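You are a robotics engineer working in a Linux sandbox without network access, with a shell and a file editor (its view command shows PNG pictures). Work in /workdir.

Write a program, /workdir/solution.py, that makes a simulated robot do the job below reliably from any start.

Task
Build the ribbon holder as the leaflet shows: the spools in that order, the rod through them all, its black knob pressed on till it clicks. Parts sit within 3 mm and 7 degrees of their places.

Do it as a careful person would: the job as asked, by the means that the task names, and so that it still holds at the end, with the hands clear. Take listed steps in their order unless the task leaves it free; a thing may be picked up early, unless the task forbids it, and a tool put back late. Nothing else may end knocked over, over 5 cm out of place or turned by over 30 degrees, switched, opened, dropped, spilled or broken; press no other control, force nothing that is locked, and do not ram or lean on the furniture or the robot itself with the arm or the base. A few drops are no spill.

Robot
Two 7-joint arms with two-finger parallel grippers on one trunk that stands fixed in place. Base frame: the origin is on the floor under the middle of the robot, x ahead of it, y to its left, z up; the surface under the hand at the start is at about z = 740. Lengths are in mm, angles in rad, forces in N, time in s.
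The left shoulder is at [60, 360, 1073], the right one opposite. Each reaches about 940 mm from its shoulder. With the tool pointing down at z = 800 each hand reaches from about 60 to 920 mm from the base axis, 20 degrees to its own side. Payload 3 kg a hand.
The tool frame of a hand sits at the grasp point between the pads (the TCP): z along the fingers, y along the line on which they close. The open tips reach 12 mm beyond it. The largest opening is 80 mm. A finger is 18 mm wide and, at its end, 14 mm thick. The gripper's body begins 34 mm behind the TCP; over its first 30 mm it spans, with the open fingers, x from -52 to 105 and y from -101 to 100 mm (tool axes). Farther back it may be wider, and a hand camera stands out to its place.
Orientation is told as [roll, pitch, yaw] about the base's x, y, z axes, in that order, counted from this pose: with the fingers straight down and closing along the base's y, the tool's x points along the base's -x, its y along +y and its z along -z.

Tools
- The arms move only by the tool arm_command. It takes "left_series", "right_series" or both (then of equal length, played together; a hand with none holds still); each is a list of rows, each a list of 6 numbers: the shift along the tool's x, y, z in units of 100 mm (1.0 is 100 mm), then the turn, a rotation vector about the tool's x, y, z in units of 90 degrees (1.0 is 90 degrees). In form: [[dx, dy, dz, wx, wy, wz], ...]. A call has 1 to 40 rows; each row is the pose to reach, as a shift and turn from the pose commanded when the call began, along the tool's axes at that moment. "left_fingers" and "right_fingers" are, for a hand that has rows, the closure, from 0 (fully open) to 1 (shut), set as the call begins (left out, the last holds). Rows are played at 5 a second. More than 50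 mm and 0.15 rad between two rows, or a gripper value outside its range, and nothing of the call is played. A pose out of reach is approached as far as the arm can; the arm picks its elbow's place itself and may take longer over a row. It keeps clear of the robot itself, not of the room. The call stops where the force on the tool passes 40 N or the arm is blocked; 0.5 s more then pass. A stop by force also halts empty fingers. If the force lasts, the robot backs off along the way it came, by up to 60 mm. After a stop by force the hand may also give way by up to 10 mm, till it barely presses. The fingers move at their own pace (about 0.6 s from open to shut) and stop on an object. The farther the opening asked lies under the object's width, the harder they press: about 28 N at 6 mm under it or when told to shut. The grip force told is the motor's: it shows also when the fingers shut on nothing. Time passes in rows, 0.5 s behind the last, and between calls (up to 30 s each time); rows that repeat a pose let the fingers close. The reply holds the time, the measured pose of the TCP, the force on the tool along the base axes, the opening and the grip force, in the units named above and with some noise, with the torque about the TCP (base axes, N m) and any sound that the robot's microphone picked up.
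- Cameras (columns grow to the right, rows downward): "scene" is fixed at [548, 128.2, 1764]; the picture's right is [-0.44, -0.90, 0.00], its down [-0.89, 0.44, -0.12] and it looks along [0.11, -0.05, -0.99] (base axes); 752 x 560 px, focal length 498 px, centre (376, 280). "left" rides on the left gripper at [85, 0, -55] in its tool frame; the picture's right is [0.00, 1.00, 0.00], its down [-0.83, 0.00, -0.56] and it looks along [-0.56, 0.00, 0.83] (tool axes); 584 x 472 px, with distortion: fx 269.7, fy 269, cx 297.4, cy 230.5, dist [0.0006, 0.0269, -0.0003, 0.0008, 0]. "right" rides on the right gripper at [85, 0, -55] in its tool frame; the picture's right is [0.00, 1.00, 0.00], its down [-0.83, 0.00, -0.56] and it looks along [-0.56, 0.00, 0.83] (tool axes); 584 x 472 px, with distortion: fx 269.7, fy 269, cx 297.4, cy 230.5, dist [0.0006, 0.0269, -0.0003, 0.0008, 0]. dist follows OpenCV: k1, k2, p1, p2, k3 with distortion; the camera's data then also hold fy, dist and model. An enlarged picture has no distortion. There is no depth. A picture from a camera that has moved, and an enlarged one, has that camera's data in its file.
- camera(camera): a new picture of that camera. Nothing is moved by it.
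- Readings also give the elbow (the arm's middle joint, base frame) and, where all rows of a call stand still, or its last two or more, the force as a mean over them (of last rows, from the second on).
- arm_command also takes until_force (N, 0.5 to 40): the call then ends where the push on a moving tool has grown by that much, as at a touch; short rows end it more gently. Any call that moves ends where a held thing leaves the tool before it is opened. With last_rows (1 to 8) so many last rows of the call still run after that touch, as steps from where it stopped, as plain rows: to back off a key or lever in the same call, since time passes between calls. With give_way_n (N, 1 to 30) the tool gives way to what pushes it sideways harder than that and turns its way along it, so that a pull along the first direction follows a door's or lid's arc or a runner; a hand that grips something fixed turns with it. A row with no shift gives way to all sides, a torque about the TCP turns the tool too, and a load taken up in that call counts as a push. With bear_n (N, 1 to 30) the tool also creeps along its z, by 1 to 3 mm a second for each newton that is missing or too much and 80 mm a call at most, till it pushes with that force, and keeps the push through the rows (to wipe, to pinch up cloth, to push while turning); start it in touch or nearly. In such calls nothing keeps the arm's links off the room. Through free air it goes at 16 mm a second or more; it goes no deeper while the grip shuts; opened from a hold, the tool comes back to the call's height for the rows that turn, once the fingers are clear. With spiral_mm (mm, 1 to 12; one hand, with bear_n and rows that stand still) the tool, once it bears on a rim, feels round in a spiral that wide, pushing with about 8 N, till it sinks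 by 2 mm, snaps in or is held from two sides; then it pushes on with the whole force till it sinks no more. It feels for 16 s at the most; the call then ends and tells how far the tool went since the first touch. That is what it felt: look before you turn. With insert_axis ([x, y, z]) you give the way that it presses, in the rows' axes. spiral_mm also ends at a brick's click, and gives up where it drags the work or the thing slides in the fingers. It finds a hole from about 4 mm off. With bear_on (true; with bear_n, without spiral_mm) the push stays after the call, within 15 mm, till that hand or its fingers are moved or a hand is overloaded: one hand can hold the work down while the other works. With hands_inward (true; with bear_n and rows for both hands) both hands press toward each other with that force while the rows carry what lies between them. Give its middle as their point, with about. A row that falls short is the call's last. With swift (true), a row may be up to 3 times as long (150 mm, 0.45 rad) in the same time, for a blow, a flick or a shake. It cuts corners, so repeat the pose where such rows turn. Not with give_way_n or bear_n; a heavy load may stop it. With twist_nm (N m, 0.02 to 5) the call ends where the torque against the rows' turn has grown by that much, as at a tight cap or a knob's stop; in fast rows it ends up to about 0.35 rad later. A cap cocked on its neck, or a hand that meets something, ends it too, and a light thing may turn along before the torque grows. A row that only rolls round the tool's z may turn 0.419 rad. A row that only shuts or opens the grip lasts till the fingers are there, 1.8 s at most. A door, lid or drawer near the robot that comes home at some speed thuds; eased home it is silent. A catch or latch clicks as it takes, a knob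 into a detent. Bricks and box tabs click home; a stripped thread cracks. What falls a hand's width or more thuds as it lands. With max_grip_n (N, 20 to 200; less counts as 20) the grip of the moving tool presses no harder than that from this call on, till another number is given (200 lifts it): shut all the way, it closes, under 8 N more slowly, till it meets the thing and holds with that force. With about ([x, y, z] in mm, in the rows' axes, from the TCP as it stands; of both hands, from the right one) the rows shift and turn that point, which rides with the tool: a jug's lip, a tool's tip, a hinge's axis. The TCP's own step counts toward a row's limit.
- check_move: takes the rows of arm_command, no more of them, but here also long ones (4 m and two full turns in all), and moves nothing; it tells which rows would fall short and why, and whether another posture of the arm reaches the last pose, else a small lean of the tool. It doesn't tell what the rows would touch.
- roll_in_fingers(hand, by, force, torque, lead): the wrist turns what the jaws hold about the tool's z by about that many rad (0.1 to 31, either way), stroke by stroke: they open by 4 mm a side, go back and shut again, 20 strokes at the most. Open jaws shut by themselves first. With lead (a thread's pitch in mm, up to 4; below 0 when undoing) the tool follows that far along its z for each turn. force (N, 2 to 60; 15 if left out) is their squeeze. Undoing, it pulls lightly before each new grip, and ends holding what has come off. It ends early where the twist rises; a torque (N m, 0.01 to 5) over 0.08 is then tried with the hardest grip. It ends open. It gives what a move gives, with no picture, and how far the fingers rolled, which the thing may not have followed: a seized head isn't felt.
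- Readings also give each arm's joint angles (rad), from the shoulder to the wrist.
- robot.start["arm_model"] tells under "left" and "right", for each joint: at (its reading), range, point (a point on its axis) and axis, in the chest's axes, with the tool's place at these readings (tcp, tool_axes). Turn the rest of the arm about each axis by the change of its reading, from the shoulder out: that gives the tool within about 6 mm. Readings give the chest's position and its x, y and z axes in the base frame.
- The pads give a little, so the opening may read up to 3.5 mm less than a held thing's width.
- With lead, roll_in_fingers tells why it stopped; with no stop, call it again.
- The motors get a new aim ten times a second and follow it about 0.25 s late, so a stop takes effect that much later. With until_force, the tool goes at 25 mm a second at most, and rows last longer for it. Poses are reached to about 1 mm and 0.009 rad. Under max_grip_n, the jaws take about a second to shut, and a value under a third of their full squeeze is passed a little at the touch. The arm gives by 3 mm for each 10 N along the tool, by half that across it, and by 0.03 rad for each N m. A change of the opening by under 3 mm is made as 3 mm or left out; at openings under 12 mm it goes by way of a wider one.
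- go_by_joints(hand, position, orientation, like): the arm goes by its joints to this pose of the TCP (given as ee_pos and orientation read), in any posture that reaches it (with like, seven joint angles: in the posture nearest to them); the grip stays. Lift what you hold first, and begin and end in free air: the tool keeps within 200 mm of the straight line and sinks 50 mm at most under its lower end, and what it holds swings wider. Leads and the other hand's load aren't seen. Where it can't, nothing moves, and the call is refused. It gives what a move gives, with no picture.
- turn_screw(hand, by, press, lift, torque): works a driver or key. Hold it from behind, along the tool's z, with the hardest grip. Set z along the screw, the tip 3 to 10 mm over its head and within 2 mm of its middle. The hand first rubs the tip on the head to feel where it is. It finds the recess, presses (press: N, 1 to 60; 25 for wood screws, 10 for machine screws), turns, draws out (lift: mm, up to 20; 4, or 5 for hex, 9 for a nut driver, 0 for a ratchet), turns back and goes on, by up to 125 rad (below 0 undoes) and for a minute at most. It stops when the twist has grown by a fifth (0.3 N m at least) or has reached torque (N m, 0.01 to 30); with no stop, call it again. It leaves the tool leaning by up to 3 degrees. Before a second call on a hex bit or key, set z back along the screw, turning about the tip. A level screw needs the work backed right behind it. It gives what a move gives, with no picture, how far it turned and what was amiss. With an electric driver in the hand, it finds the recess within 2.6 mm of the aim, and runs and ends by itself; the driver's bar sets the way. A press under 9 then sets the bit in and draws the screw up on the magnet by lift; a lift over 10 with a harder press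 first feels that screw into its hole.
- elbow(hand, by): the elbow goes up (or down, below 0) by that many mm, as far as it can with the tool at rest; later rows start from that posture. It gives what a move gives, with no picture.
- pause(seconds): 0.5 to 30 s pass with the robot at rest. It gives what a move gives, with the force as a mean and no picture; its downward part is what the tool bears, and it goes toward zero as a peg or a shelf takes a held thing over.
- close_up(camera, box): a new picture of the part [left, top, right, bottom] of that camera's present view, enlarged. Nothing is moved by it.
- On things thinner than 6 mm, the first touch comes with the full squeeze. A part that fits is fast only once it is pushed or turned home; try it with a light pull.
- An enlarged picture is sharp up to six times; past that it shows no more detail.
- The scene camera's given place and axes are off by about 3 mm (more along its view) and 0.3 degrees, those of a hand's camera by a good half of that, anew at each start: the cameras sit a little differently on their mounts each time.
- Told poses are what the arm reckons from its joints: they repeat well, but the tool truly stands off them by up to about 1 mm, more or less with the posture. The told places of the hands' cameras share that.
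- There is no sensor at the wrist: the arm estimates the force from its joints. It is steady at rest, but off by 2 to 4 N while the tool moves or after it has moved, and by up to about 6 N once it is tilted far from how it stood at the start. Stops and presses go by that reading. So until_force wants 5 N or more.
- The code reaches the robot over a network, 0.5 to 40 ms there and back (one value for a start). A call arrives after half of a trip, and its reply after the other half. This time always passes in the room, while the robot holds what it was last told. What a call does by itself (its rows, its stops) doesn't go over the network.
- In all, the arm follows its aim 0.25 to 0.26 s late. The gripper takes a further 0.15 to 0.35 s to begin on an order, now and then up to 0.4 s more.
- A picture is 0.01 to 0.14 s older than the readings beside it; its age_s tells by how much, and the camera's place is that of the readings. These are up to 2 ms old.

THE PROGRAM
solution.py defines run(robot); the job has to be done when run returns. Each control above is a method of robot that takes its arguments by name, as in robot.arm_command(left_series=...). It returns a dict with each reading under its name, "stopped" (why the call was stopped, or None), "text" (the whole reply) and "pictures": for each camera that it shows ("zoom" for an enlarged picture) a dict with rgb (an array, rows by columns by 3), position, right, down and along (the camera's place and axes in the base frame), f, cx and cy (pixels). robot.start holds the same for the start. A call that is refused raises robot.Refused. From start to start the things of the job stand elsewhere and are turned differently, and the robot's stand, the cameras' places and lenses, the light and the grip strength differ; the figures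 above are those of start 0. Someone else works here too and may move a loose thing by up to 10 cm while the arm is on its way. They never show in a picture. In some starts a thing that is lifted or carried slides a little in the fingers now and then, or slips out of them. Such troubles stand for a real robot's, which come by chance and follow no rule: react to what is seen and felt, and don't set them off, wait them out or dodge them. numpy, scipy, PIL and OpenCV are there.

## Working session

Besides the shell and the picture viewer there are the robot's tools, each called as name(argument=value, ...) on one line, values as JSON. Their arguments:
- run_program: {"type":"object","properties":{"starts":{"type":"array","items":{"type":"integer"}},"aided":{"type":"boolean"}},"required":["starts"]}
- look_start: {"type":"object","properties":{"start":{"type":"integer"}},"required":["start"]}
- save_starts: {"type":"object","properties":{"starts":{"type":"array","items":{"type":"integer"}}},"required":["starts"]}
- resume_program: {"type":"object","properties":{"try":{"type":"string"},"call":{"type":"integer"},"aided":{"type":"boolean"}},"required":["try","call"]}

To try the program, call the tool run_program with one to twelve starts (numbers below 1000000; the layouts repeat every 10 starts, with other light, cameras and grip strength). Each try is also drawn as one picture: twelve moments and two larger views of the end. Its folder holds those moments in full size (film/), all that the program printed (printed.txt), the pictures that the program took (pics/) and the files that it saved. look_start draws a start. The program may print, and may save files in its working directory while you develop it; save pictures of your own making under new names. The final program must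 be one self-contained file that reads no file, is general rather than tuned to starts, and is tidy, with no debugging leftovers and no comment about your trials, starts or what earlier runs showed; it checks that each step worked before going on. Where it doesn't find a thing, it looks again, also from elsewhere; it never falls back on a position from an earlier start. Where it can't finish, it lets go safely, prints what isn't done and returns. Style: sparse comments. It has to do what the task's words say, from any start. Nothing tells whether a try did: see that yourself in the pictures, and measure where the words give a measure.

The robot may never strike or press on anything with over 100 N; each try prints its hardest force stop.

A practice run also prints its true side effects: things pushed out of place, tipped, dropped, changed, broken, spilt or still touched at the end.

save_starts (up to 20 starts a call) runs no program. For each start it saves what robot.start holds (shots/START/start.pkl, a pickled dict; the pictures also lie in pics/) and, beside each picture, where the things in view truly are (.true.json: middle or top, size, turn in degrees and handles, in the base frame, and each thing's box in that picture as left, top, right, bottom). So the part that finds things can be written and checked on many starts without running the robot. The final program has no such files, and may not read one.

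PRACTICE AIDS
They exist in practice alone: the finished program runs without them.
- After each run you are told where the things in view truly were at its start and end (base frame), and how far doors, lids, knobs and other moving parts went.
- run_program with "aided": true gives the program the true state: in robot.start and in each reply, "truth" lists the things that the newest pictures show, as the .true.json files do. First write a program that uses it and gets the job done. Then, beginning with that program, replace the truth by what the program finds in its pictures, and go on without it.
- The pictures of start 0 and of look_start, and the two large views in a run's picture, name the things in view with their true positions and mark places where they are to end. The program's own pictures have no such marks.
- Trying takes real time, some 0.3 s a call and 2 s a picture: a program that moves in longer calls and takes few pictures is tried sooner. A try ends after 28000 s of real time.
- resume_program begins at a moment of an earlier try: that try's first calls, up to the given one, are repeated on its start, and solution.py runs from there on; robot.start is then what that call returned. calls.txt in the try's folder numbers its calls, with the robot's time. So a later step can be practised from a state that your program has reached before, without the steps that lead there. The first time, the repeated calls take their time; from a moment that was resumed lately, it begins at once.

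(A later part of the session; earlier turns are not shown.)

```bash
cd /workdir && cat dev/src/40_plan.py dev/src/45_site.py
```

```text
# ---------------------------------------------------------------- planning

def lattice(lo, hi, step):
    """Points on the faces of a box."""
    P = np.stack(np.meshgrid(*(np.linspace(a, b, int(np.ceil((b - a) / step)) + 1) for a, b in zip(lo, hi))), -1)
    return P[np.any((P == lo) | (P == hi), -1)]


def finger_points(closed, opening):
    P = np.vstack([lattice((-9, closed / 2, -6), (9, opening / 2 + 14.5, 12), 7),
                   lattice((-10, opening / 2 + 14, -15), (10, opening / 2 + 21, -8), 10),
                   lattice((-11, opening / 2 + 14, -34), (11, opening / 2 + 26, -19), 11)])
    return np.vstack([P, P * (1, -1, 1)])


def body_points():
    palm = lattice((-20, -102, -104), (20, 102, -34), 12)
    palm = palm[palm[:, 2] > -104]
    palm[:, 0] *= 1 + (-34 - palm[:, 2]) / 120 * (np.abs(palm[:, 1]) < 60)
    camera = apply(MOUNT, lattice((-14, -14, -25), (14, 14, 1), 14))
    around = np.stack([np.cos(np.arange(20) * np.pi / 10), np.sin(np.arange(20) * np.pi / 10), np.zeros(20)], -1)
    wrist = [around * r + z * Z for r, z in ((46, -110), (48, -135), (50, -160), (62, -207), (62, -260))]
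    return np.vstack([palm, lattice((-52, -16, -81), (-28, 16, -45), 12), lattice((30, -13, -66), (76, 13, -62), 13),
                      camera, *wrist])


BODY = body_points()


class Space:
    """Tells how far a hand and its forearm stay above a height map."""

    def __init__(self, heights):
        self.tight = cv2.dilate(heights, np.ones((3, 3), np.uint8))
        self.wide = cv2.dilate(heights, disc(10))
        # the lowest places for the middle of a ball as thick as the wrist
        self.ball = np.max([cv2.dilate(self.wide[::4, ::4], disc(radius / 4)) + rise
                            for radius, rise in ((16, 62), (32, 56), (48, 44), (56, 22))], 0)

    def headroom(self, arm, poses):
        P = arm.forearm(poses)
        i, j = cells(P)
        return (P[..., 2] - self.ball[i // 4, j // 4]).min(-1)

    def postures(self, arm, poses):
        """Like the arm's own, with the cost of a forearm that comes close to things."""
        cost, joints = arm.postures(poses)
        room = self.headroom(arm, poses)
        return cost + np.where(room < 0, np.inf, (np.maximum(16 - room, 0) / 9) ** 2), joints

    def above(self, poses, points):
        P = apply(poses, points)
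        at = cells(P)
        return (P[..., 2] - self.tight[at]).min(-1), (P[..., 2] - self.wide[at]).min(-1)

    def judge(self, poses, closed, opening):
        """How far each tool pose has to rise to be clear, and the cost of its closeness to things."""
        fingers, fingers_wide = self.above(poses, finger_points(closed, opening))
        body, body_wide = self.above(poses, BODY)
        rise = np.maximum(np.maximum(1.8 - fingers, 4 - body), 0)
        return rise, np.clip((14 - body_wide - rise) / 10, 0, 2) ** 2 + np.clip(-(fingers_wide + rise) / 5, 0, 0.7)


class Hold:
    """A pair of faces (or a drum's axis) to grip: the frame's y is the closing line, its origin the pads' aim."""

    def __init__(self, frame, width, face, cost=0.0, spare=14.0):
        self.frame, self.width, self.cost, self.opening = frame, width, cost, width + spare
        self.face = np.vstack([lattice(lo, hi, 2) for lo, hi in face])
        self.full = 7.5 if np.ptp(self.face[:, :2]) == 0 else 32.0

    def bearing(self, grasps):
        """How much of the pads bears on the part, from 0 to 1."""
        P = apply(inv(grasps), self.face)
        inside = np.minimum(9 - np.abs(P[..., 0]), 9 - np.abs(P[..., 2] - 3))
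        return np.minimum(np.clip(inside / 3, 0, 1).sum(-1) / self.full, 1)


HOLDS = {
    "base": [Hold(shift(x, 0, 11.5) @ turn(Z, 90), 35, [((x, -18, -3), (x, 18, 11))], abs(x) / 15, 8)
             for x in (0, -PITCH, PITCH)],
    "panel": [Hold(shift(x), 48, [((-46, 0, -6), (32, 0, 6))], abs(x - 14) / 25) for x in (22, 14, 2, -14, -32)]
    + [Hold(shift(x), 48, [((-46, 0, -6), (32, 0, 6))], 1.5, 6) for x in (22, 2, -32)]
    + [Hold(shift(x, y) @ turn(X, 90), 12, [((-46, -24, 0), (32, 24, 0))], 1) for x in (20, 0) for y in (-12, 12)],
    "rail": [Hold(shift(x), 34, [((-100, 0, -6), (100, 0, 6))], abs(x) / 12) for x in (0, -20, 20, -40, 40)],
    "rod": [Hold(shift(z=z), 22, [((0, 0, -5), (0, 0, 9))]) for z in (1, -2)],
    "knob": [Hold(shift(z=z), 22, [((0, 0, -10), (0, 0, 7))]) for z in (2, 4, 6)],
    **{colour: [Hold(shift(), 50, [((0, 0, -11), (0, 0, 11))])] for colour in SPOOL_COLOURS}}
SWEEP = np.array([turn(Y, a) @ turn(Z, side) @ shift(z=-back)
                  for a in range(0, 360, 4) for side in (0, 180) for back in (3, 5.5)])
FLIPS = {"base": [], "rod": [], "knob": [], "panel": [X], "rail": [Z]}
STEEPEST = np.cos(np.radians(66))
RELEASE = 8.0


def spins(kind, T, rolls=(0,)):
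    """The poses of a round part that look like T and have their y level, or rolled by these angles."""
    if SHAPES[kind].boxes:
        return [T]
    if abs(T[2, 2]) > 0.9:
        return [T @ turn(Z, a) for a in range(0, 180, 15)]
    level = np.degrees(np.arctan2(T[2, 1], T[2, 0]))
    return [T @ turn(Z, level + roll) for roll in rolls]


def likenesses(kind, T):
    flipped = [T] + [T @ turn(axis, 180) for axis in FLIPS.get(kind, [X])]
    halves = [shift()] if SHAPES[kind].boxes else [shift(), turn(Z, 180)]
    return np.array([V @ half for U in flipped for V in spins(kind, U) for half in halves])


def tilt_of(T):
    return np.degrees(np.arctan2(T[..., 2, 0], -T[..., 2, 2]))


class Task:
    """Where a part is to go: the arms that may take it, its goals, the shifts it passes, and a cost by tool tilt.

    `before` holds the parts that will have gone to other poses by then.
    """

    def __init__(self, arms, goals, ways=((0, 0, 0),), tilts=(-90, 90), strictness=0.1):
        self.arms, self.goals, self.ways = arms, goals, [shift(*way) for way in ways]
        self.tilts, self.strictness, self.before = tilts, strictness, {}

    def taste(self, poses):
        tilt = tilt_of(poses)
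        return self.strictness * np.abs(tilt - np.clip(tilt, *self.tilts))


class Grip:
    """A way to hold a part: `grasp` is the tool's pose in the part's frame."""

    def __init__(self, arm, part, hold, grasp, source, goal=None, cost=0.0):
        self.arm, self.part, self.hold, self.grasp = arm, part, hold, grasp
        self.source, self.goal, self.cost = source, goal, cost


def distrust(part, tools):
    """The cost of tool poses that are like those that have missed this part."""
    return sum(3 * (norm(tools[:, :3, 3] - miss[:3, 3]) < 15) * np.maximum(1 - gap_angles(miss, tools) / 30, 0)
               for miss in part.misses)


def grasps(part, T, space):
    """For each hold: the part's poses, the grasps on them that are clear of all else, and their costs."""
    for hold in HOLDS[part.kind]:
        poses = np.array(spins(part.kind, T, (0, -15, 15, -30, 30)))
        sources, tools = np.repeat(poses, len(SWEEP), 0), (poses[:, None] @ hold.frame @ SWEEP).reshape(-1, 4, 4)
        keep = (-tools[:, 2, 2] > STEEPEST) & (np.abs(tools[:, 2, 1]) < 0.55)
        if not keep.any():
            continue
        sources, tools = sources[keep], tools[keep]
        rise, cost = space.judge(tools, hold.width, hold.opening)
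        tools[:, 2, 3] += rise
        found = inv(sources) @ tools
        bearing = hold.bearing(found)
        keep = (bearing > 0.3) & (rise < 15)
        cost += hold.cost + 6 * (1 - bearing) ** 2 + 2 * (1 + tools[:, 2, 2]) + 4 * np.abs(tools[:, 2, 1])
        cost += distrust(part, tools)
        if keep.any():
            yield hold, sources[keep], found[keep], cost[keep]


def transfers(part, T, task, space):
    """Grips that take a part from T to one of the task's goals, the best first."""
    goals = np.concatenate([likenesses(part.kind, goal) for goal in task.goals])
    out, best = [], 40.0
    for hold, sources, found, floor in grasps(part, T, space):
        ends = goals[:, None] @ found
        floor = floor + 2 * (1 + ends[..., 2, 2]) + task.taste(ends)
        g, f = np.nonzero((-ends[..., 2, 2] > STEEPEST) & (floor < best))
        order = np.argsort(floor[g, f])
        for chunk in np.split(order, np.arange(150, len(order), 150)):
            if not len(chunk) or floor[g[chunk[0]], f[chunk[0]]] > best + 2:
                break
            cost = floor[g[chunk], f[chunk]]
            stations = np.array([way @ ends[g[chunk], f[chunk]] for way in task.ways])
            for poses in stations:
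                rise, close = space.judge(poses, hold.width, hold.width + RELEASE)
                cost = cost + np.where(rise > 1.2, np.inf, close / len(stations) + rise ** 2)
            clear = np.isfinite(cost)
            for arm in task.arms if clear.any() else []:
                picks = sources[f[chunk[clear]]] @ found[f[chunk[clear]]]
                (first, q), *later = (space.postures(arm, poses) for poses in [picks, *stations[:, clear]])
                total = cost[clear] + first + np.mean([c for c, _ in later], 0) + gap_angles(arm.T, picks) / 150
                total += np.abs(q[:, 6] - later[0][1][:, 6]) ** 2 / 12
                out += [Grip(arm, part, hold, found[f[k]], sources[f[k]], goals[g[k]], c)
                        for k, c in zip(chunk[clear], total) if c < 40]
                best = min(best, total.min())
    return sorted(out, key=lambda grip: grip.cost)


def gap_angles(T, poses):
    return np.degrees(norm(rotvec(poses @ inv(T))))


def routes(arm, start, end, space, points):
    """Ways over the things from one pose to another: turning either way round, as it goes or at one of the ends."""
    short = wrap(heading(end[:3, 1]) - heading(start[:3, 1]))
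    out = []
    for yaw in (short, short - 360 * np.sign(short))[:1 + (abs(short) > 30)]:
        rest = pose(end[:3, 3], turn(Z, -yaw) @ end)
        distance, tilted = gap(start, rest)
        turns = int(max(abs(yaw), tilted) / 30) + 1
        together = np.linspace(0, 1, turns + 1)
        orders = [np.c_[together, together], np.c_[np.r_[0, together * 0 + 1], np.r_[0, together]],
                  np.c_[np.r_[together * 0, 1], np.r_[together, 1]]]
        for k, order in enumerate(orders[:1 + 2 * (turns > 1)]):
            path = np.array([pose(between(start, end, s)[:3, 3], turn(Z, yaw * t) @ between(start, rest, t))
                             for s, t in order])
            fine = np.array([between(a, b, t) for a, b in zip(path, path[1:])
                             for t in np.linspace(0, 1, int(gap(a, b)[0] / 15) + 5)])
            room = np.minimum(space.above(fine, points)[1], space.headroom(arm, fine))
            path[:, 2, 3] = np.max(fine[:, 2, 3] + np.maximum(16 - room, 0))
            costs, joints = arm.postures(path)
            wrist = arm.joints[6] if gap(arm.T, start)[0] < 1 else joints[0, 6]
            wound = abs(joints[-1, 6] - wrist + np.radians(yaw)) > np.pi
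            cost = np.minimum(costs[1:], 30).max() + abs(yaw) / 60 + 2 * (k > 0) + 12 * wound
            if path[0, 2, 3] < TABLE + 330:
                out.append((cost, list(path) + [end]))
    return [path for _, path in sorted(out, key=lambda route: route[0])[:4]]


# ---------------------------------------------------------------- room on the table

FOLLOWS = 0.75  # the share of the fingertips' turn that a part under them makes


def elbow_room(bench, heights):
    """For each cell: how far the flat, open surface reaches round it."""
    flat = cv2.dilate(heights, disc(2)) == cv2.erode(heights, disc(2))
    usable = (bench.ground == heights) & (heights < TABLE + 9) & bench.seen & morph(bench.top, cv2.MORPH_ERODE, 20)
    return CELL * ndimage.distance_transform_edt(flat & usable)


def inland(bench):
    """For each cell: how far it is from the table's edge."""
    return CELL * ndimage.distance_transform_edt(np.pad(bench.top, 1))[1:-1, 1:-1]


def sites(bench):
    """Places for the base at which the right hand can work at the rod's end and the left at the knob's."""
    left, right = bench.rig.arms
    poses = np.array([bench.base.T] + [shift(x, y, TABLE + 11) @ turn(Z, yaw) for x in range(600, 780, 10)
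                                       for y in range(-300, 310, 10) for yaw in range(-120, -50, 10)])
    outline = footprint(bench.base)
    room = np.where(bench.ground == TABLE, elbow_room(bench, bench.ground), 0)[cells(apply(poses, outline))].min(-1)
    cost = np.maximum(20 - room, 0) / 10 + np.abs(wrap(heading(poses[:, :3, 0]) + 90)) / 30
    cost += np.maximum(150 - inland(bench)[cells(poses[:, :3, 3])], 0) / 30
    cost[0] -= 1
    poses, cost = poses[room > 7], cost[room > 7]
    for part in bench.parts[1:]:
        if part.T is not None:
            near = clearance(poses, bench.base, part)
            cost += np.where(near < 10, 4 if part in bench.panels + [bench.knob] else 12, np.clip(2 - near / 25, 0, 2))
    space = Space(raised(bench.ground, bench.things(bench.base, *bench.panels, *bench.spools, bench.rod, bench.knob)))
    for arm, T, width in ((left, shift(-108, 0, AXIS + 1) @ tool(180, 60), 22),
                          (left, shift(-130, 0, AXIS + 1) @ tool(180, 60), 22),
                          (left, shift(-106, 0, AXIS + 7) @ tool(180, 45), 16),
                          (left, shift(58, 0, AXIS + 2) @ tool(180, 12), 50),
                          (right, shift(115, 0, AXIS + 3) @ tool(180, -24), 22),
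                          (right, shift(220, 0, AXIS + 3) @ tool(180, -24), 22),
                          (right, shift(325, 0, AXIS + 3) @ tool(180, -24), 22)):
        rise, close = space.judge(poses @ T, width, width + RELEASE)
        cost += np.minimum(space.postures(arm, poses @ T)[0], 99) / 2 + close + 2 * rise
    order = np.argsort(cost)
    return poses[order], cost[order]


def clearance(poses, base, part):
    """How far a part lies from the base, with the base at each of these poses."""
    P = apply(inv(poses) @ part.T, footprint(part))
    return norm(np.maximum(np.abs(P[..., :2]) - base.shape.corners().max(0)[:2], 0)).min(-1)


def spots(bench, part, arms, site, resting):
    """Free places to set a part down, handy for these arms and clear of the base's site."""
    heights = raised(bench.heights(part), [(bench.base.shape, site)])
    room = elbow_room(bench, heights)
    lane = np.abs(apply(inv(site), PLANE.reshape(-1, 3))[:, 1]).reshape(room.shape) < 70
    rest, headings = resting
    radius = np.sort(np.ptp(part.shape.corners(), axis=0))[1] / 2
    reach = reach_of(arms)
    cost = (np.maximum(radius + 60 - room, 0) / 15 + np.maximum(reach - 640, 0) / 40 + 3 * lane
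            + norm(PLANE[..., :2] - part.T[:2, 3]) / 400 + np.maximum(170 - inland(bench), 0) / 30)
    cost[(room < radius + 14) | (reach > 800)] = np.inf
    for _ in range(7):
        at = np.unravel_index(cost.argmin(), cost.shape)
        if np.isinf(cost[at]):
            return
        for yaw in range(0, headings[-1] + 1, 30):
            T = shift(*PLANE[at]) @ turn(Z, yaw) @ rest @ shift(*-part.shape.middle())
            T[2, 3] += heights[at] - apply(T, part.shape.corners())[:, 2].min()
            if room[cells(apply(T, footprint(part)))].min() > 8:
                yield cost[at], T
        cost[norm(PLANE[..., :2] - PLANE[at][:2]) < 55] = np.inf


def awkwardness(bench, part, poses, space):
    """For each pose of a part: how far the arms are from getting their fingers round it."""
    best = np.full(len(poses), np.inf)
    for hold in HOLDS[part.kind][:5:2]:
        tools = (np.array(spins(part.kind, part.T))[::3, None] @ hold.frame @ SWEEP[1::14]).reshape(-1, 4, 4)
        found = inv(part.T) @ tools[(-tools[:, 2, 2] > STEEPEST) & (np.abs(tools[:, 2, 1]) < 0.55)]
        for k, T in enumerate(poses if len(found) else []):
            tools = T @ found
            rise = space.judge(tools, hold.width, hold.opening)[0]
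            tools[:, 2, 3] += rise
            stretch = np.min([arm.stretch(tools) + np.maximum(8 - space.headroom(arm, tools), 0)
                              for arm in bench.rig.arms], 0)
            best[k] = min(best[k], np.min(stretch / 3 + 12 * (1 - hold.bearing(inv(T) @ tools)) + rise / 5))
    return best


def fingertip_poses(part, arm, space):
    """Poses with the shut fingertips on top of a part, and their costs."""
    middle = part.middle()
    away = unit((middle - arm.shoulder) * (X + Y))
    size = np.sort(np.ptp(part.shape.corners(), axis=0))[1] / 2
    poses = np.array([shift(*(middle - away * size * back)[:2], TABLE) @ tool(heading(away) + 180 + yaw, tilt)
                      @ shift(-9, 0, -12) for back in (0, 0.3, 0.6) for tilt in (20, 30, 40, 48) for yaw in (-25, 0, 25)])
    poses[:, 2, 3] += 1.8 - space.above(poses, finger_points(0, 0))[0]
    cost = space.postures(arm, poses)[0] + 5 * space.judge(poses, 0, 0)[0] + 4 * distrust(part, poses)
    return poses, cost + np.repeat([0, 1, 3], 12)


def slides(bench, part):
    """The best stroke that draws a part to a better place: the arm, its path, and where the part will lie."""
    heights, under, middle = bench.heights(part), underside(part.shape, part.T), part.middle()
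    space, eroded = Space(heights), ndimage.grey_erosion(heights, 2)
    inside = morph(bench.top, cv2.MORPH_ERODE, 16)

    def stroke(way, spin, t):
        return shift(*middle + t * way) @ turn(Z, t * spin) @ shift(*-middle)

    def free(way, spin):
        swept = cells(np.array([apply(stroke(way, FOLLOWS * spin, t), under) for t in np.linspace(0.1, 1, 10)]))
        return inside[swept].all() and all(np.all(level[swept] <= np.maximum(under[:, 2] + 3, level[cells(under)]))
                                           for level in (heights, space.wide))

    strokes = [(turn(Z, a)[:3, 0] * length, spin) for length in (25, 50, 80, 120) for a in np.arange(0, 360, 22.5)
               for spin in (0, -30, 30)]
    strokes = [(way, spin) for way, spin in strokes if free(way, spin)]
    results = [stroke(way, FOLLOWS * spin, 1) @ part.T for way, spin in strokes]
    results = np.array([rested(part.shape, T, eroded) if part.shape.boxes else T for T in results])
    costs = awkwardness(bench, part, results, space) + [norm(way) / 60 + abs(spin) / 40 for way, spin in strokes]
    best = (np.inf, None)
    for arm in bench.rig.arms:
        starts, first = fingertip_poses(part, arm, Space(bench.heights()))
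        for k in np.argsort(costs)[:25]:
            ends = stroke(*strokes[k], 1) @ starts
            total = costs[k] + (first + space.postures(arm, ends)[0]) / 6 + space.judge(ends, 0, 0)[0]
            total[space.headroom(arm, stroke(*strokes[k], 0.5) @ starts) < 0] = np.inf
            if total.min() < best[0]:
                path = [stroke(*strokes[k], t) @ starts[total.argmin()] for t in (0, 0.5, 1)]
                best = total.min(), (arm, path, results[k])
    if best[1] is None:
        raise Trouble(f"the {part.name} can be neither taken nor drawn nearer")
    return best[1]
```

```bash
cd /workdir && cat dev/src/50_handle.py
```

```text
# ---------------------------------------------------------------- handling

HOVER = 70.0
FAIR = 7.0


class Handler:
    """Finds, takes, carries and sets down parts."""

    def __init__(self, rig, bench):
        self.rig, self.bench = rig, bench
        self.site = None

    def outline(self, grip):
        """Points on a hand and on what it holds."""
        points = [BODY, finger_points(0, 80)]
        if grip:
            points.append(apply(inv(grip.grasp), footprint(grip.part)))
        return np.vstack(points)

    def route(self, arm, T, onward=()):
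        """A way to T from which the arm can also go on by one of the onward ways."""
        for way in routes(arm, arm.T, T, Space(self.bench.heights()), self.outline(arm.load)):
            if onward and arm.reaches(way + onward[0]):
                return way
            if arm.reaches(way) and (not onward or any(arm.reaches(way + rest) for rest in onward[1:])):
                return way
        return None

    def go(self, arm, T, opening=None, onward=()):
        way = self.route(arm, T, onward) or self.route(arm, T)
        try:
            if way:
                return arm.move(*way, opening=opening)
        except OutOfReach as why:
            print(why)
        cost, joints = arm.postures(T[None])
        with suppress(OutOfReach):
            arm.move(shift(z=max(0, TABLE + 240 - arm.T[2, 3])) @ arm.T)
        if arm.T[2, 3] < TABLE + 150:
            raise Trouble(f"the {arm.side} arm has no room to change its posture")
        arm.swing(shift(z=max(0, TABLE + 240 - T[2, 3])) @ T, joints[0] if np.isfinite(cost[0]) else arm.joints)
        arm.move(T, opening=opening)

    def park(self, *arms):
        for arm in arms:
            if gap(arm.T, arm.home)[0] > 20:
                self.go(arm, arm.home)

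    def peer(self, arm, point, distance=230.0):
        """Points a hand's camera at a place from above; gives the picture."""
        poses = np.array([shift(*point) @ tool(yaw, tilt) @ MOUNT @ shift(z=-distance) @ inv(MOUNT)
                          for yaw in range(-90, 91, 30) for tilt in (-10, 5, 20, 34)])
        space = Space(self.bench.heights())
        cost = (space.postures(arm, poses)[0] + 9 * space.judge(shift(z=-30) @ poses, 0, 80)[0]
                + np.abs(tilt_of(poses) - 25) / 30 + gap_angles(arm.T, poses) / 90)
        if not cost.min() < 60:
            raise Trouble(f"the {arm.side} hand cannot look there")
        self.park(self.rig.other(arm))
        self.go(arm, poses[cost.argmin()])
        return self.rig.view(arm)

    def nearer(self, point):
        return min(self.rig.arms, key=lambda arm: norm(arm.shoulder - point))

    def search(self, part):
        """Looks for a part from above with the arms aside, then with the hands' cameras all over the table."""
        bench = self.bench

        def found(view, arm=None):
            return bench.find(part, view, arm) or bench.find(part, view, arm, 0.7, False)

        places = [T[:3, 3] * (X + Y) + TABLE * Z for T in (part.T, part.dropped_at) if T is not None][:1]
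        self.park(*self.rig.arms)
        if found(self.rig.view()):
            return
        for point in places + [(x, y, TABLE) for x in (660, 860) for y in (0, -260, 260, -520, 480)]:
            arm = self.nearer(point)
            with suppress(Trouble):
                if found(self.peer(arm, point, 280), arm):
                    return
        raise Trouble(f"the {part.name} is nowhere to be seen")

    def look(self, arm, part, view=None):
        """Measures a loose part with a hand's camera; false if it had to be sought from elsewhere."""
        bench = self.bench
        view = view or self.rig.view(arm)
        bench.refine(view, part)
        for _ in range(2):
            T, share = bench.examine(part, bench.close_up(arm, part.surroundings(8)) if part is bench.knob else view)
            if share > 0.75 or not bench.find(part, view, arm, max(share + 0.03, 0.55)):
                break
        if share > 0.55:
            part.T = part.inspected = T
        else:
            self.search(part)
        return share > 0.55

    def options(self, part, task, T=None):
        heights = raised(self.bench.heights(part, *task.before), [(p.shape, U) for p, U in task.before.items()])
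        return transfers(part, part.T if T is None else T, task, Space(heights))

    def carries(self, grip, task):
        """The ways from above a part, down to it, and with it to its goal."""
        pick, space = grip.source @ grip.grasp, Space(self.bench.heights(grip.part))
        stations = [way @ grip.goal @ grip.grasp for way in task.ways]
        return [[pick] + way + stations for way in routes(
            grip.arm, shift(z=HOVER) @ pick, shift(z=40) @ stations[0], space, self.outline(grip))[:3]]

    def choose(self, grips, task):
        """The best grip for which the arm needs no change of posture."""
        tried = []
        for grip in grips:
            pick = grip.source @ grip.grasp
            ends = np.array([pick, grip.goal @ grip.grasp])
            if len(tried) > 7 or grip.cost > grips[0].cost + 8:
                break
            if not any(arm is grip.arm and max(gap(a, b)[1] for a, b in zip(ends, old)) < 20 for arm, old in tried):
                tried.append((grip.arm, ends))
                self.park(self.rig.other(grip.arm))
                if self.route(grip.arm, shift(z=HOVER) @ pick, self.carries(grip, task)):
                    return grip
        return grips[0]

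    def pick(self, part, task):
        """Takes a part from where it lies; gives the arm that holds it."""
        arm = grip = None
        seen = False
        for _ in range(5):
            grips = self.options(part, task)
            if not grips:
                raise NoGrip(f"there is no way to take the {part.name}")
            handy = [g for g in grips if g.arm is arm and gap(arm.T, g.source @ g.grasp)[1] < 15]
            if seen and handy and handy[0].cost < max(grips[0].cost, grip.cost) + 3:
                grip = handy[0]
                break
            grip = self.choose(grips, task)
            arm = grip.arm
            self.park(self.rig.other(arm))
            self.go(arm, shift(z=HOVER) @ grip.source @ grip.grasp, grip.hold.opening, self.carries(grip, task))
            seen = self.look(arm, part)
        else:
            raise Trouble(f"the {part.name} is never where it is expected")
        T = grip.source @ grip.grasp
        part.misses.append(T)
        arm.move(shift(z=HOVER - 25) @ T, opening=grip.hold.opening)
        arm.feel(T, 10)
        grip.grasp = inv(grip.source) @ arm.T
        if gap(arm.T, T)[0] > 6 or grip.hold.bearing(grip.grasp) < 0.2:
            raise Trouble(f"the fingers met something above the {part.name}")
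        arm.grip(0)
        if not (-1.9 if part is self.bench.knob else -4.5) < arm.opening - grip.hold.width < 2.9:
            arm.grip(grip.hold.opening)
            raise Trouble(f"the fingers did not close on the {part.name}")
        part.misses.pop()
        grip.grasp = shift(*-grip.hold.frame[:3, 1] * (inv(grip.hold.frame) @ grip.grasp)[1, 3]) @ grip.grasp
        arm.load = grip
        self.withdraw(arm)
        return arm

    def withdraw(self, arm):
        """Lifts the held part; a rod or a knob that is engaged is first drawn off along the holder."""
        bench, part = self.bench, arm.load.part
        if part in (bench.rod, bench.knob):
            x, y, z = (inv(bench.base.T) @ arm.T @ inv(arm.load.grasp))[:3, 3]
            way = 305 - x if part is bench.rod else -122 - x
            if np.hypot(y, z - AXIS) < 12 and (0 < way < 215 if part is bench.rod else -28 < way < 0):
                arm.move(shift(*bench.base.T[:3, 0] * way) @ arm.T, pace=10)
        arm.move(shift(z=20) @ arm.T, pace=10)

    def feel_grip(self, arm):
        grip = arm.load
        if arm.opening < grip.hold.width - 6:
            grip.part.T, grip.part.dropped_at, arm.load = None, arm.T, None
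            raise Trouble(f"the {grip.part.name} slipped out of the fingers")

    def see_grip(self, arm, view):
        """Measures how the held part sits in the fingers; a large change has to show clearly."""
        self.feel_grip(arm)
        grip, others, found = arm.load, self.bench.things(), []
        shape, dark = grip.part.shape, grip.part is self.bench.knob
        spread = np.array([0.6, 4, 0.3, 1.5, 0.5, 0.5] if dark else [0.6, 4, 4, 5, 0.5, 0.5])
        turns = [turn(Y, way * degrees) for degrees in (13, 30, 50, 70) for way in (1, -1)]
        for k, nudge in enumerate([shift(), shift(z=8), shift(x=8), shift(x=-8)] + turns):
            T, share = fit(alone(shape), arm.T @ nudge @ inv(grip.grasp), [view], spread, others, 5.5,
                           (arm.T @ MOUNT)[:3, :3])
            found.append((crispness(view, shape, T, others) + 0.3 * share - (k > 0) * (0.04 + k / 120), T, share))
            still = max(gap(arm.T @ inv(grip.grasp), T)) < 3
            if share > (0.75 if still else 0.93) and not dark:
                break
        _, T, share = max(found, key=lambda f: f[0])
        if share < 0.4:
            raise Trouble(f"the {grip.part.name} cannot be made out in the fingers")
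        grip.grasp = inv(T) @ arm.T

    def let_go(self, arm):
        grip = arm.load
        grip.part.T = arm.T @ inv(grip.grasp)
        arm.grip(grip.hold.width + RELEASE)
        arm.load = None

    def set_down(self, arm):
        """Sets the held part down at its grip's goal, and looks where it came to lie."""
        grip = arm.load
        self.go(arm, shift(z=30) @ grip.goal @ grip.grasp)
        self.see_grip(arm, self.rig.view(arm))
        arm.move(shift(z=12) @ grip.goal @ grip.grasp)
        arm.feel(shift(z=-4) @ grip.goal @ grip.grasp, 7)
        self.feel_grip(arm)
        self.let_go(arm)
        arm.move(shift(z=HOVER) @ arm.T)
        self.look(arm, grip.part)

    def put_away(self, arm):
        """Sets the held part down at the nearest free place that suits the grip."""
        grip, space = arm.load, Space(self.bench.heights())
        places = [grip.source] + [T for rest in RESTS[grip.part.kind][:1 + (grip.part is self.bench.knob)]
                                  for _, T in spots(self.bench, grip.part, [arm], self.site, rest)]
        goals = np.concatenate([likenesses(grip.part.kind, T) for T in places])
        tools = goals @ grip.grasp
        cost = (space.postures(arm, tools)[0] + 3 * space.judge(tools, grip.hold.width, grip.hold.width + RELEASE)[0]
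                + 40 * (-tools[:, 2, 2] < STEEPEST) + gap_angles(arm.T, tools) / 90
                + norm(tools[:, :3, 3] - arm.T[:3, 3]) / 200)
        grip.goal = goals[cost.argmin()]
        self.set_down(arm)

    def dump(self, arm):
        """Lowers the held part where it is till it touches, and lets go."""
        if arm.load:
            arm.feel(shift(z=TABLE - arm.T[2, 3]) @ arm.T, 7)
            self.let_go(arm)
            arm.move(shift(z=HOVER) @ arm.T)

    def drag(self, part):
        """Draws a part that the fingers cannot get round to a better place, once it has been seen from near."""
        arm, path, result = slides(self.bench, part)
        self.park(self.rig.other(arm))
        self.go(arm, shift(z=HOVER) @ path[0], 60, [path])
        if part.T is part.inspected:
            part.misses.append(path[0])
            arm.move(shift(z=25) @ path[0], opening=0)
            arm.touch(path[0], -Z, 9)
            if gap(arm.T, path[0])[0] < 7:
                arm.bear(arm.steps([T @ inv(path[0]) @ arm.T for T in path[1:]], 5), -Z, 10)
                part.T = result
            arm.move(shift(z=HOVER) @ arm.T)
            arm.grip(60)
        self.look(arm, part)

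    def restage(self, part, task=None, limit=np.inf):
        """Moves a loose part to a free place, from which it can be taken for its task at under this cost."""
        choices, upside_down = [], part is self.bench.knob and part.T[2, 2] < -0.5
        rest = RESTS[part.kind][int(upside_down)]
        for cost, T in spots(self.bench, part, task.arms if task else self.rig.arms, self.site, rest):
            onward = [grip.cost for grip in self.options(part, task, T)[:1]] if task else [0]
            if onward and onward[0] < limit:
                choices.append((cost + onward[0], T))
        best = (np.inf, None)
        for cost, T in sorted(choices, key=lambda choice: choice[0])[:30]:
            if cost < best[0] - 1:
                step = Task(self.rig.arms, [T])
                best = min([best] + [(cost + g.cost, step) for g in self.options(part, step)[:1]], key=lambda b: b[0])
        if best[1]:
            self.set_down(self.pick(part, best[1]))
        return best[1] is not None

    def shove_aside(self, part, task=None):
        if not (task and self.restage(part, task)) and not self.restage(part):
            self.drag(part)

    def make_ready(self, part, task):
        """Brings a part to a better place if it lies badly for its task."""
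        for _ in range(8):
            cost = min([grip.cost for grip in self.options(part, task)[:1]] + [np.inf])
            with suppress(NoGrip):
                if self.bench.on_top_of(part):
                    self.shove_aside(self.bench.on_top_of(part)[0])
                elif cost < FAIR:
                    return
                elif not self.restage(part, task, cost - 3):
                    if np.isfinite(cost):
                        return
                    self.drag(part)

    def fetch(self, part, task):
        """Takes a part for a task; gives the arm that holds it."""
        if part.T is None:
            self.search(part)
        for _ in range(2):
            self.make_ready(part, task)
            with suppress(NoGrip):
                return self.pick(part, task)
        raise Trouble(f"the {part.name} cannot be taken")
```

```bash
cd /workdir && cat dev/src/60_job.py
```

```text
# ---------------------------------------------------------------- the job

TRIES = 14


class Builder(Handler):
    """The leaflet's steps."""

    def __init__(self, rig, bench):
        super().__init__(rig, bench)
        self.gathered = []

    def prepare(self):
        rig, bench = self.rig, self.bench
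        rig.scene_white = white_of(rig.lenses["scene"]["rgb"])
        for arm in rig.arms:
            arm.white = white_of(rig.lenses[arm.side]["rgb"])
            mount, share = true_mount(rig.lenses[arm.side], arm.white, arm.opening)
            arm.mount = mount if share > 0.5 else MOUNT
            arm.move(arm.home, pace=45)
        view = rig.view()
        rig.scene_white = view.white = white_of(view.rgb)
        bench.map_table(view)
        if not bench.find(bench.base, view):
            self.search(bench.base)
        from_above = bench.base.T
        arm = self.nearer(from_above[:3, 3])
        self.look(arm, bench.base, self.peer(arm, from_above[:3, 3]))
        error = (bench.base.T - from_above)[:3, 3] * (X + Y)
        if norm(error) < 15:
            rig.scene_T = view.T = shift(*error) @ view.T
        self.park(arm)
        bench.map_table(view)
        for group in (bench.boards, [bench.rail, *bench.panels, *bench.spools, bench.rod, bench.knob]):
            for part in [part for part in group if not bench.find(part, view)]:
                attempt(self.search, part)
            bench.map_boards()
        bench.map_cradles()

    def lay_base(self):
        bench = self.bench
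        self.site = sites(bench)[0][0]
        if gap(self.site, bench.base.T)[0] > 1e-3:
            for part in 6 * bench.loose():
                if part.T is not None and clearance(self.site[None], bench.base, part)[0] < 10:
                    task = self.task(part, self.site) if part in bench.panels + [bench.knob] else None
                    with suppress(NoGrip):
                        self.shove_aside(part, task)
            self.set_down(self.fetch(bench.base, Task(self.rig.arms, [self.site])))
        if gap(self.site, bench.base.T)[0] > 8:
            raise Trouble("the base did not come to lie at its place")
        bench.base.built = True

    def reach(self, part):
        return 0 if part.T is None else reach_of(self.rig.arms)[cells(part.T[:3, 3])]

    def gather(self):
        """Brings far parts nearer while the arms can still reach over the holder."""
        self.clear_lane()
        before = {}
        for part, _ in self.steps()[1:]:
            task = self.task(part, self.bench.base.T)
            task.goals = [T for T in task.goals if all(gap(T, U)[0] > 1 for U in before.values())]
            task.before = dict(before)
            if before and self.reach(part) > 740 and self.gathered.count(part) < 2:
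                self.gathered.append(part)
                self.make_ready(part, task)
            grips = self.options(part, task) if len(task.goals) > 1 and part.T is not None else []
            before[part] = grips[0].goal if grips else task.goals[0]

    def task(self, part, base):
        bench, rig, along = self.bench, self.rig, base[:3, 0]
        if part in bench.panels:
            taken = [p.place[0, 3] for p in bench.panels if p.built]
            return Task(rig.arms, [base @ shift(x, 0, 45) @ LYING for x in (-SLOT, SLOT) if x not in taken],
                        tilts=(-48, 42), strictness=0.2)
        goals = [base @ part.place]
        if part is bench.rod:
            return Task([rig.right], goals, [along * d for d in (205, 110, 17)], (-24, -20), 2)
        if part is bench.knob:
            return Task([rig.left], goals, [along * d for d in (-25, 0)], (40, 62), 0.25)
        if part is bench.rail:
            return Task(rig.arms, goals, tilts=(22, 32), strictness=0.15)
        return Task(rig.arms, goals, tilts=(0, 20))

    def see_base(self, view, held=(), panels=False, end_on=False):
        """Measures the holder by its base, or by base and panels together; false if too little of it shows.

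        Seen end on, it is measured only across its length. A large change has to show clearly.
        """
        bench, found = self.bench, []
        firm = [p for p in bench.panels if p.built and panels]
        pieces = alone(bench.base.shape) + [(p.shape, p.place) for p in firm]
        prior = shift(*bench.base.T[:2, 3], TABLE + 11) @ turn(Z, heading(bench.base.T[:3, 0]))
        spread = np.array([1, 5, 1.5, 0.1, 0.1, 0.05] if end_on else [5, 5, 1.5, 0.1, 0.1, 3])
        nudges = [shift(), shift(y=9), shift(y=-9)]
        if not end_on:
            nudges += [turn(Z, 6), turn(Z, -6)] + [shift(x) for x in (-11, 11, -22, 22, -33, 33)]
        for k, T in enumerate(prior @ nudge for nudge in nudges):
            others = bench.things(bench.base, *bench.mounted()) + list(held)
            others += [(p.shape, T @ p.place) for p in bench.mounted() if p not in firm]
            if k == 0 and in_sight(view, pieces, T, others) < 70:
                return False
            T, share = fit(pieces, T, [view], spread, others, 5.5, prior[:3, :3])
            found.append((share + crispness(view, bench.base.shape, T, others) - 0.1 * (k > 0), T, share))
            if share > (0.82 if max(gap(T, prior)) < 6 else 0.93):
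                break
        _, T, share = max(found, key=lambda f: f[0])
        if share < 0.62:
            raise Trouble("the base is not where it was")
        bench.set_base(T)
        return True

    def sight(self, arm, points=None):
        """Measures the held part and the holder in one picture; false if the one hides the other."""
        bench, view, part = self.bench, self.rig.view(arm, points), arm.load.part
        self.see_grip(arm, view)
        held = [(part.shape, arm.T @ inv(arm.load.grasp))]
        return self.see_base(view, held, part not in bench.spools, part is bench.rod)

    def take(self, part):
        """Fetches a part for its place; gives the arm, and the tool's pose with the part that far from its place."""
        bench = self.bench
        arm = self.fetch(part, self.task(part, bench.base.T))
        place = inv(bench.base.T) @ arm.load.goal
        if part in bench.panels:
            part.place = shift(SLOT * np.sign(place[0, 3]), 0, 45) @ LYING
        return arm, lambda x=0.0, y=0.0, z=0.0: bench.base.T @ shift(x, y, z) @ place @ arm.load.grasp

    def lower(self, part, depth, clear):
        """Lowers a part by `depth` into its seat; from `clear` above that it passes over all else."""
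        if not self.bench.mounted():
            self.gather()
        arm, aim = self.take(part)
        self.go(arm, aim(z=clear), onward=[[aim()]])
        for _ in range(3):
            if not self.sight(arm):
                arm.move(aim(y=45, z=clear))
                self.sight(arm)
            arm.move(aim(z=clear))
            if arm.touch(aim(z=depth + 8), -Z, 0, 10) < 3 and self.seat(arm, aim, depth):
                break
            arm.move(shift(z=aim(z=clear)[2, 3] - arm.T[2, 3]) @ arm.T, pace=10)
        else:
            raise Trouble(f"the {part.name} does not go into its seat")
        self.let_go(arm)
        arm.move(shift(z=60) @ arm.T)
        self.confirm(part, arm)

    def seat(self, arm, aim, depth):
        """Pushes the held part home from just above its seat; tells whether it went in."""
        snug = arm.load.part not in self.bench.spools
        if snug:
            self.sight(arm)
        arm.settle(aim(z=depth + 3))
        arm.feel(aim(z=-7 if snug else -5), 20 if snug else 13, 2.5)
        self.feel_grip(arm)
        if arm.T[2, 3] - aim()[2, 3] > 1.5:
            arm.worm(-Z, 20 if snug else 10, 2)
        if snug:
            self.see_grip(arm, self.rig.view(arm))
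        return arm.T[2, 3] - aim()[2, 3] < 2

    def seated(self, part, view):
        """Whether a picture shows a part in its place."""
        prior = self.bench.base.T @ part.place
        T, share = fit(alone(part.shape), prior, [view], np.array([3, 3, 3, 4, 4, 4]), self.bench.things(part), 5.5)
        error, ray = (T - prior)[:3, 3], unit(prior[:3, 3] - view.eye)
        turned = gap(T, prior)[1] if part.shape.boxes else angle(T[:3, 2], prior[:3, 2])
        return norm(error - 0.6 * (error @ ray) * ray) < 2.8 and turned < 6 and share > 0.45

    def confirm(self, part, arm):
        """Checks a part that was just put in, from where the hand is and else from above."""
        part.T = self.bench.base.T @ part.place
        for look in (self.rig.view, lambda arm: self.peer(arm, part.middle())):
            view = look(arm)
            if attempt(self.see_base, view) and self.seated(part, view):
                part.built, part.T = True, self.bench.base.T @ part.place
                return
        raise Trouble(f"the {part.name} does not sit in its place")

    def backstop(self, back=0.0, up=0.0):
        """The left tool's pose with a fingertip on each side of the hole that the rod comes out of."""
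        return self.bench.base.T @ shift(-SLOT - 6.5 - back, 0, AXIS + 5 + up) @ tool(180, 45) @ shift(-9, 0, -12)

    def brace(self):
        """Measures the holder from above and backs it with the left hand, as a light push would slide it."""
        left = self.rig.left
        self.go(left, self.backstop(20, 70), 16, [[self.backstop(20), self.backstop()]])
        self.see_base(self.rig.view(left), panels=True)
        left.move(self.backstop(20, 70), self.backstop(12), pace=20)
        left.move(self.backstop(), pace=4)

    def clear_lane(self):
        """Moves aside what the hands would brush as they work along the holder's axis."""
        bench, base = self.bench, self.bench.base.T
        tools = np.array([base @ shift(x, 0, AXIS + 1) @ tool(180, -24) for x in range(115, 330, 12)]
                         + [self.backstop(back, -5) for back in (0, 12, 24)])
        for part in (bench.knob, bench.rail):
            if part.T is not None and Space(raised(0 * bench.ground, [(part.shape, part.T)])).judge(tools, 0, 36)[0].any():
                self.shove_aside(part, self.task(part, base))

    def thread_rod(self):
        bench = self.bench
        self.clear_lane()
        arm, aim = self.take(bench.rod)
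        self.go(arm, aim(215, 0, 25), onward=[[aim(205), aim(15)]])
        for _ in range(3):
            self.brace()
            self.sight(arm)
            arm.move(aim(210), pace=15)
            for _ in range(2):
                self.sight(arm, apply(bench.base.T, [(SLOT, -50, -10), (SLOT, 50, 90)]))
                arm.settle(aim(200))
            if self.feed_rod(arm, aim):
                return self.push_rod_home()
            arm.move(aim(215), pace=15)
            self.rig.left.move(self.backstop(20), pace=10)
        raise Trouble("the rod does not go through")

    def feed_rod(self, arm, aim):
        """Pushes the rod in; where its tip catches, swings it a little about the first hole and pushes again."""
        hole, out = self.bench.base.T @ shift(SLOT, 0, AXIS), 192
        for up, aside in ((0, 0), (-1, 0), (-2, 0), (1, 0), (-0.5, 1), (-0.5, -1), (-3, 0), (2, 0)):
            swing = hole @ turn(Y, 1.2 * up) @ turn(Z, 1.2 * aside) @ inv(hole)
            arm.settle(swing @ aim(out + 8))
            arm.feel(swing @ aim(15, 0, 0.7), 7)
            self.feel_grip(arm)
            out = (arm.T - aim())[:3, 3] @ hole[:3, 0]
            if not 17.5 < out < 170:
                break
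            arm.move(swing @ aim(out + 8), pace=8)
            self.rig.left.settle(self.backstop())
        return out <= 17.5

    def push_rod_home(self):
        bench, (left, right) = self.bench, self.rig.arms
        self.let_go(right)
        right.move(self.behind_rod(32))
        right.grip(0)
        short = right.touch(self.behind_rod(0), -bench.base.T[:3, 0], 7, 7, 3)
        right.move(self.behind_rod(short + 15), shift(z=70) @ self.behind_rod(short + 15))
        left.move(self.backstop(22), self.backstop(22, 70), pace=15)
        bench.rod.T = bench.base.T @ shift(max(short, 0)) @ bench.rod.place
        if short > 2.5:
            raise Trouble("the rod does not go home")
        bench.rod.built = True
        self.see_base(self.rig.view(left), panels=True)

    def behind_rod(self, distance):
        """The right tool's pose with its shut fingertips that far behind the seated rod's head."""
        return self.bench.base.T @ shift(107.5 + distance, 0, AXIS) @ tool(180, -24) @ shift(9, 0, -12)

    def gauge_knob(self, arm, aim):
        """Sets the knob on the rod's tip from above, as the camera cannot tell how deep it sits in the fingers."""
        arm.move(aim(-4, 0, 26))
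        lower = arm.touch(aim(-4, 0, 15), -Z, 8, 5, 1.5)
        if abs(lower) > 6:
            raise Trouble("the knob does not meet the rod's tip")
        ray = unit(arm.T[:3, 3] - (arm.T @ MOUNT)[:3, 3])
        arm.load.grasp = inv(shift(*-lower * ray / min(ray[2], -0.5)) @ arm.T @ inv(arm.load.grasp)) @ arm.T
        arm.move(aim(-4, 0, 20), aim(-20, 0, 20), aim(-20), pace=15)

    def sight_knob(self, arm, aim):
        self.sight(arm)
        holder = Space(raised(self.bench.ground, [(p.shape, p.T) for p in self.bench.panels]))
        if tilt_of(aim()) > 72 or holder.judge(aim(-2)[None], 22, 22 + RELEASE)[0] > 3:
            raise Trouble("the knob has turned in the fingers")

    def press_knob(self):
        knob, right = self.bench.knob, self.rig.right
        arm, aim = self.take(knob)
        self.go(arm, aim(-25, 0, 30), onward=[[aim(-22), aim()]])
        self.sight_knob(arm, aim)
        self.go(right, self.behind_rod(25), 0)
        right.feel(self.behind_rod(-2), 6, 3)
        self.sight_knob(arm, aim)
        self.gauge_knob(arm, aim)
        self.sight_knob(arm, aim)
        arm.settle(aim(-17))
        self.rig.sounds = ""
        arm.feel(aim(6), 10, 2)
        along = self.bench.base.T[:3, 0]
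        if (aim() - arm.T)[:3, 3] @ along > 5:
            arm.worm(along, 12)
        for force in (22, 30):
            if not self.clicked():
                self.rig.squeeze(force)
        self.rig.squeeze(2)
        if self.clicked():
            self.let_go(arm)
            knob.built, knob.T = True, self.bench.base.T @ knob.place
        else:
            arm.move(aim(-25), pace=10)
        arm.move(shift(z=50) @ arm.T)
        right.move(self.behind_rod(15), shift(z=60) @ self.behind_rod(15))
        if not knob.built:
            raise Trouble("the knob did not click")

    def clicked(self):
        return "snap" in self.rig.sounds or "click" in self.rig.sounds

    def audit(self):
        """With the arms aside: finds the boards, the holder and what lies loose anew."""
        bench = self.bench
        self.park(*self.rig.arms)
        whole = self.rig.view()
        for board in bench.boards:
            T, share = (None, 0) if board.T is None else bench.measure(board, whole, board.T)
            if share > 0.6:
                board.T = T
            else:
                bench.find(board, whole)
        bench.map_boards()
        if bench.base.T is None or not attempt(self.see_base, bench.close_up(None, bench.base.surroundings(40))):
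            self.search(bench.base)
            bench.set_base(bench.base.T)
            attempt(self.see_base, bench.close_up(None, bench.base.surroundings(40)))
        if bench.base.built and not bench.mounted():
            bench.base.built = gap(self.site, bench.base.T)[0] < 15
        for part in sorted(bench.loose(), key=lambda p: p.T is not None):
            if part.T is None or bench.measure(part, whole, part.T, 5.5)[1] < 0.6:
                attempt(self.search, part)
        close = bench.close_up(None, bench.base.surroundings(40))
        for part in bench.mounted() if not bench.rod.built else []:
            T = part.T
            gone = not self.seated(part, close) and bench.find(part, whole, least=0.7)
            if gone and norm((part.T - T)[:2, 3]) > 20:
                part.built = False
            else:
                part.T = T

    def free(self, arm):
        """Sets down what a hand holds, and lifts the hand clear."""
        if arm.load:
            arm.grip(0)
            if attempt(self.feel_grip, arm):
                self.withdraw(arm)
                self.put_away(arm)
        if gap(arm.T, arm.home)[0] > 20 and arm.T[2, 3] < TABLE + 130:
            arm.move(shift(z=TABLE + 130 - arm.T[2, 3]) @ arm.T, pace=15)

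    def clear_hands(self):
        for arm in self.rig.arms:
            if not any(attempt(self.free, arm) for _ in range(3)):
                attempt(self.dump, arm)
        for arm in 2 * self.rig.arms:
            attempt(self.park, arm)

    def steps(self):
        bench = self.bench
        panels = sorted(bench.panels, key=self.reach, reverse=True)
        return ([(bench.base, self.lay_base)]
                + [(panel, lambda p=panel: self.lower(p, 12, 40)) for panel in panels]
                + [(spool, lambda p=spool: self.lower(p, 9, 62)) for spool in bench.spools]
                + [(bench.rod, self.thread_rod), (bench.knob, self.press_knob),
                   (bench.rail, lambda: self.lower(bench.rail, 12, 35))])

    def build(self):
        bench = self.bench
        for k, spool in enumerate(bench.spools):
            spool.place = shift((k - 2) * PITCH, 0, AXIS) @ LYING
        tries = TRIES if any(attempt(self.prepare) for _ in range(2)) else 0
        while tries and not all(part.built for part in bench.parts):
            if not attempt(next(step for part, step in self.steps() if not part.built)):
                tries -= 1
                self.clear_hands()
                attempt(self.audit)
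        self.clear_hands()
        undone = [part.name for part in bench.parts if not part.built]
        print("Not in place: " + ", ".join(undone) if undone else "The ribbon holder is built.")


def run(robot):
    rig = Rig(robot)
    Builder(rig, Bench(rig)).build()
```

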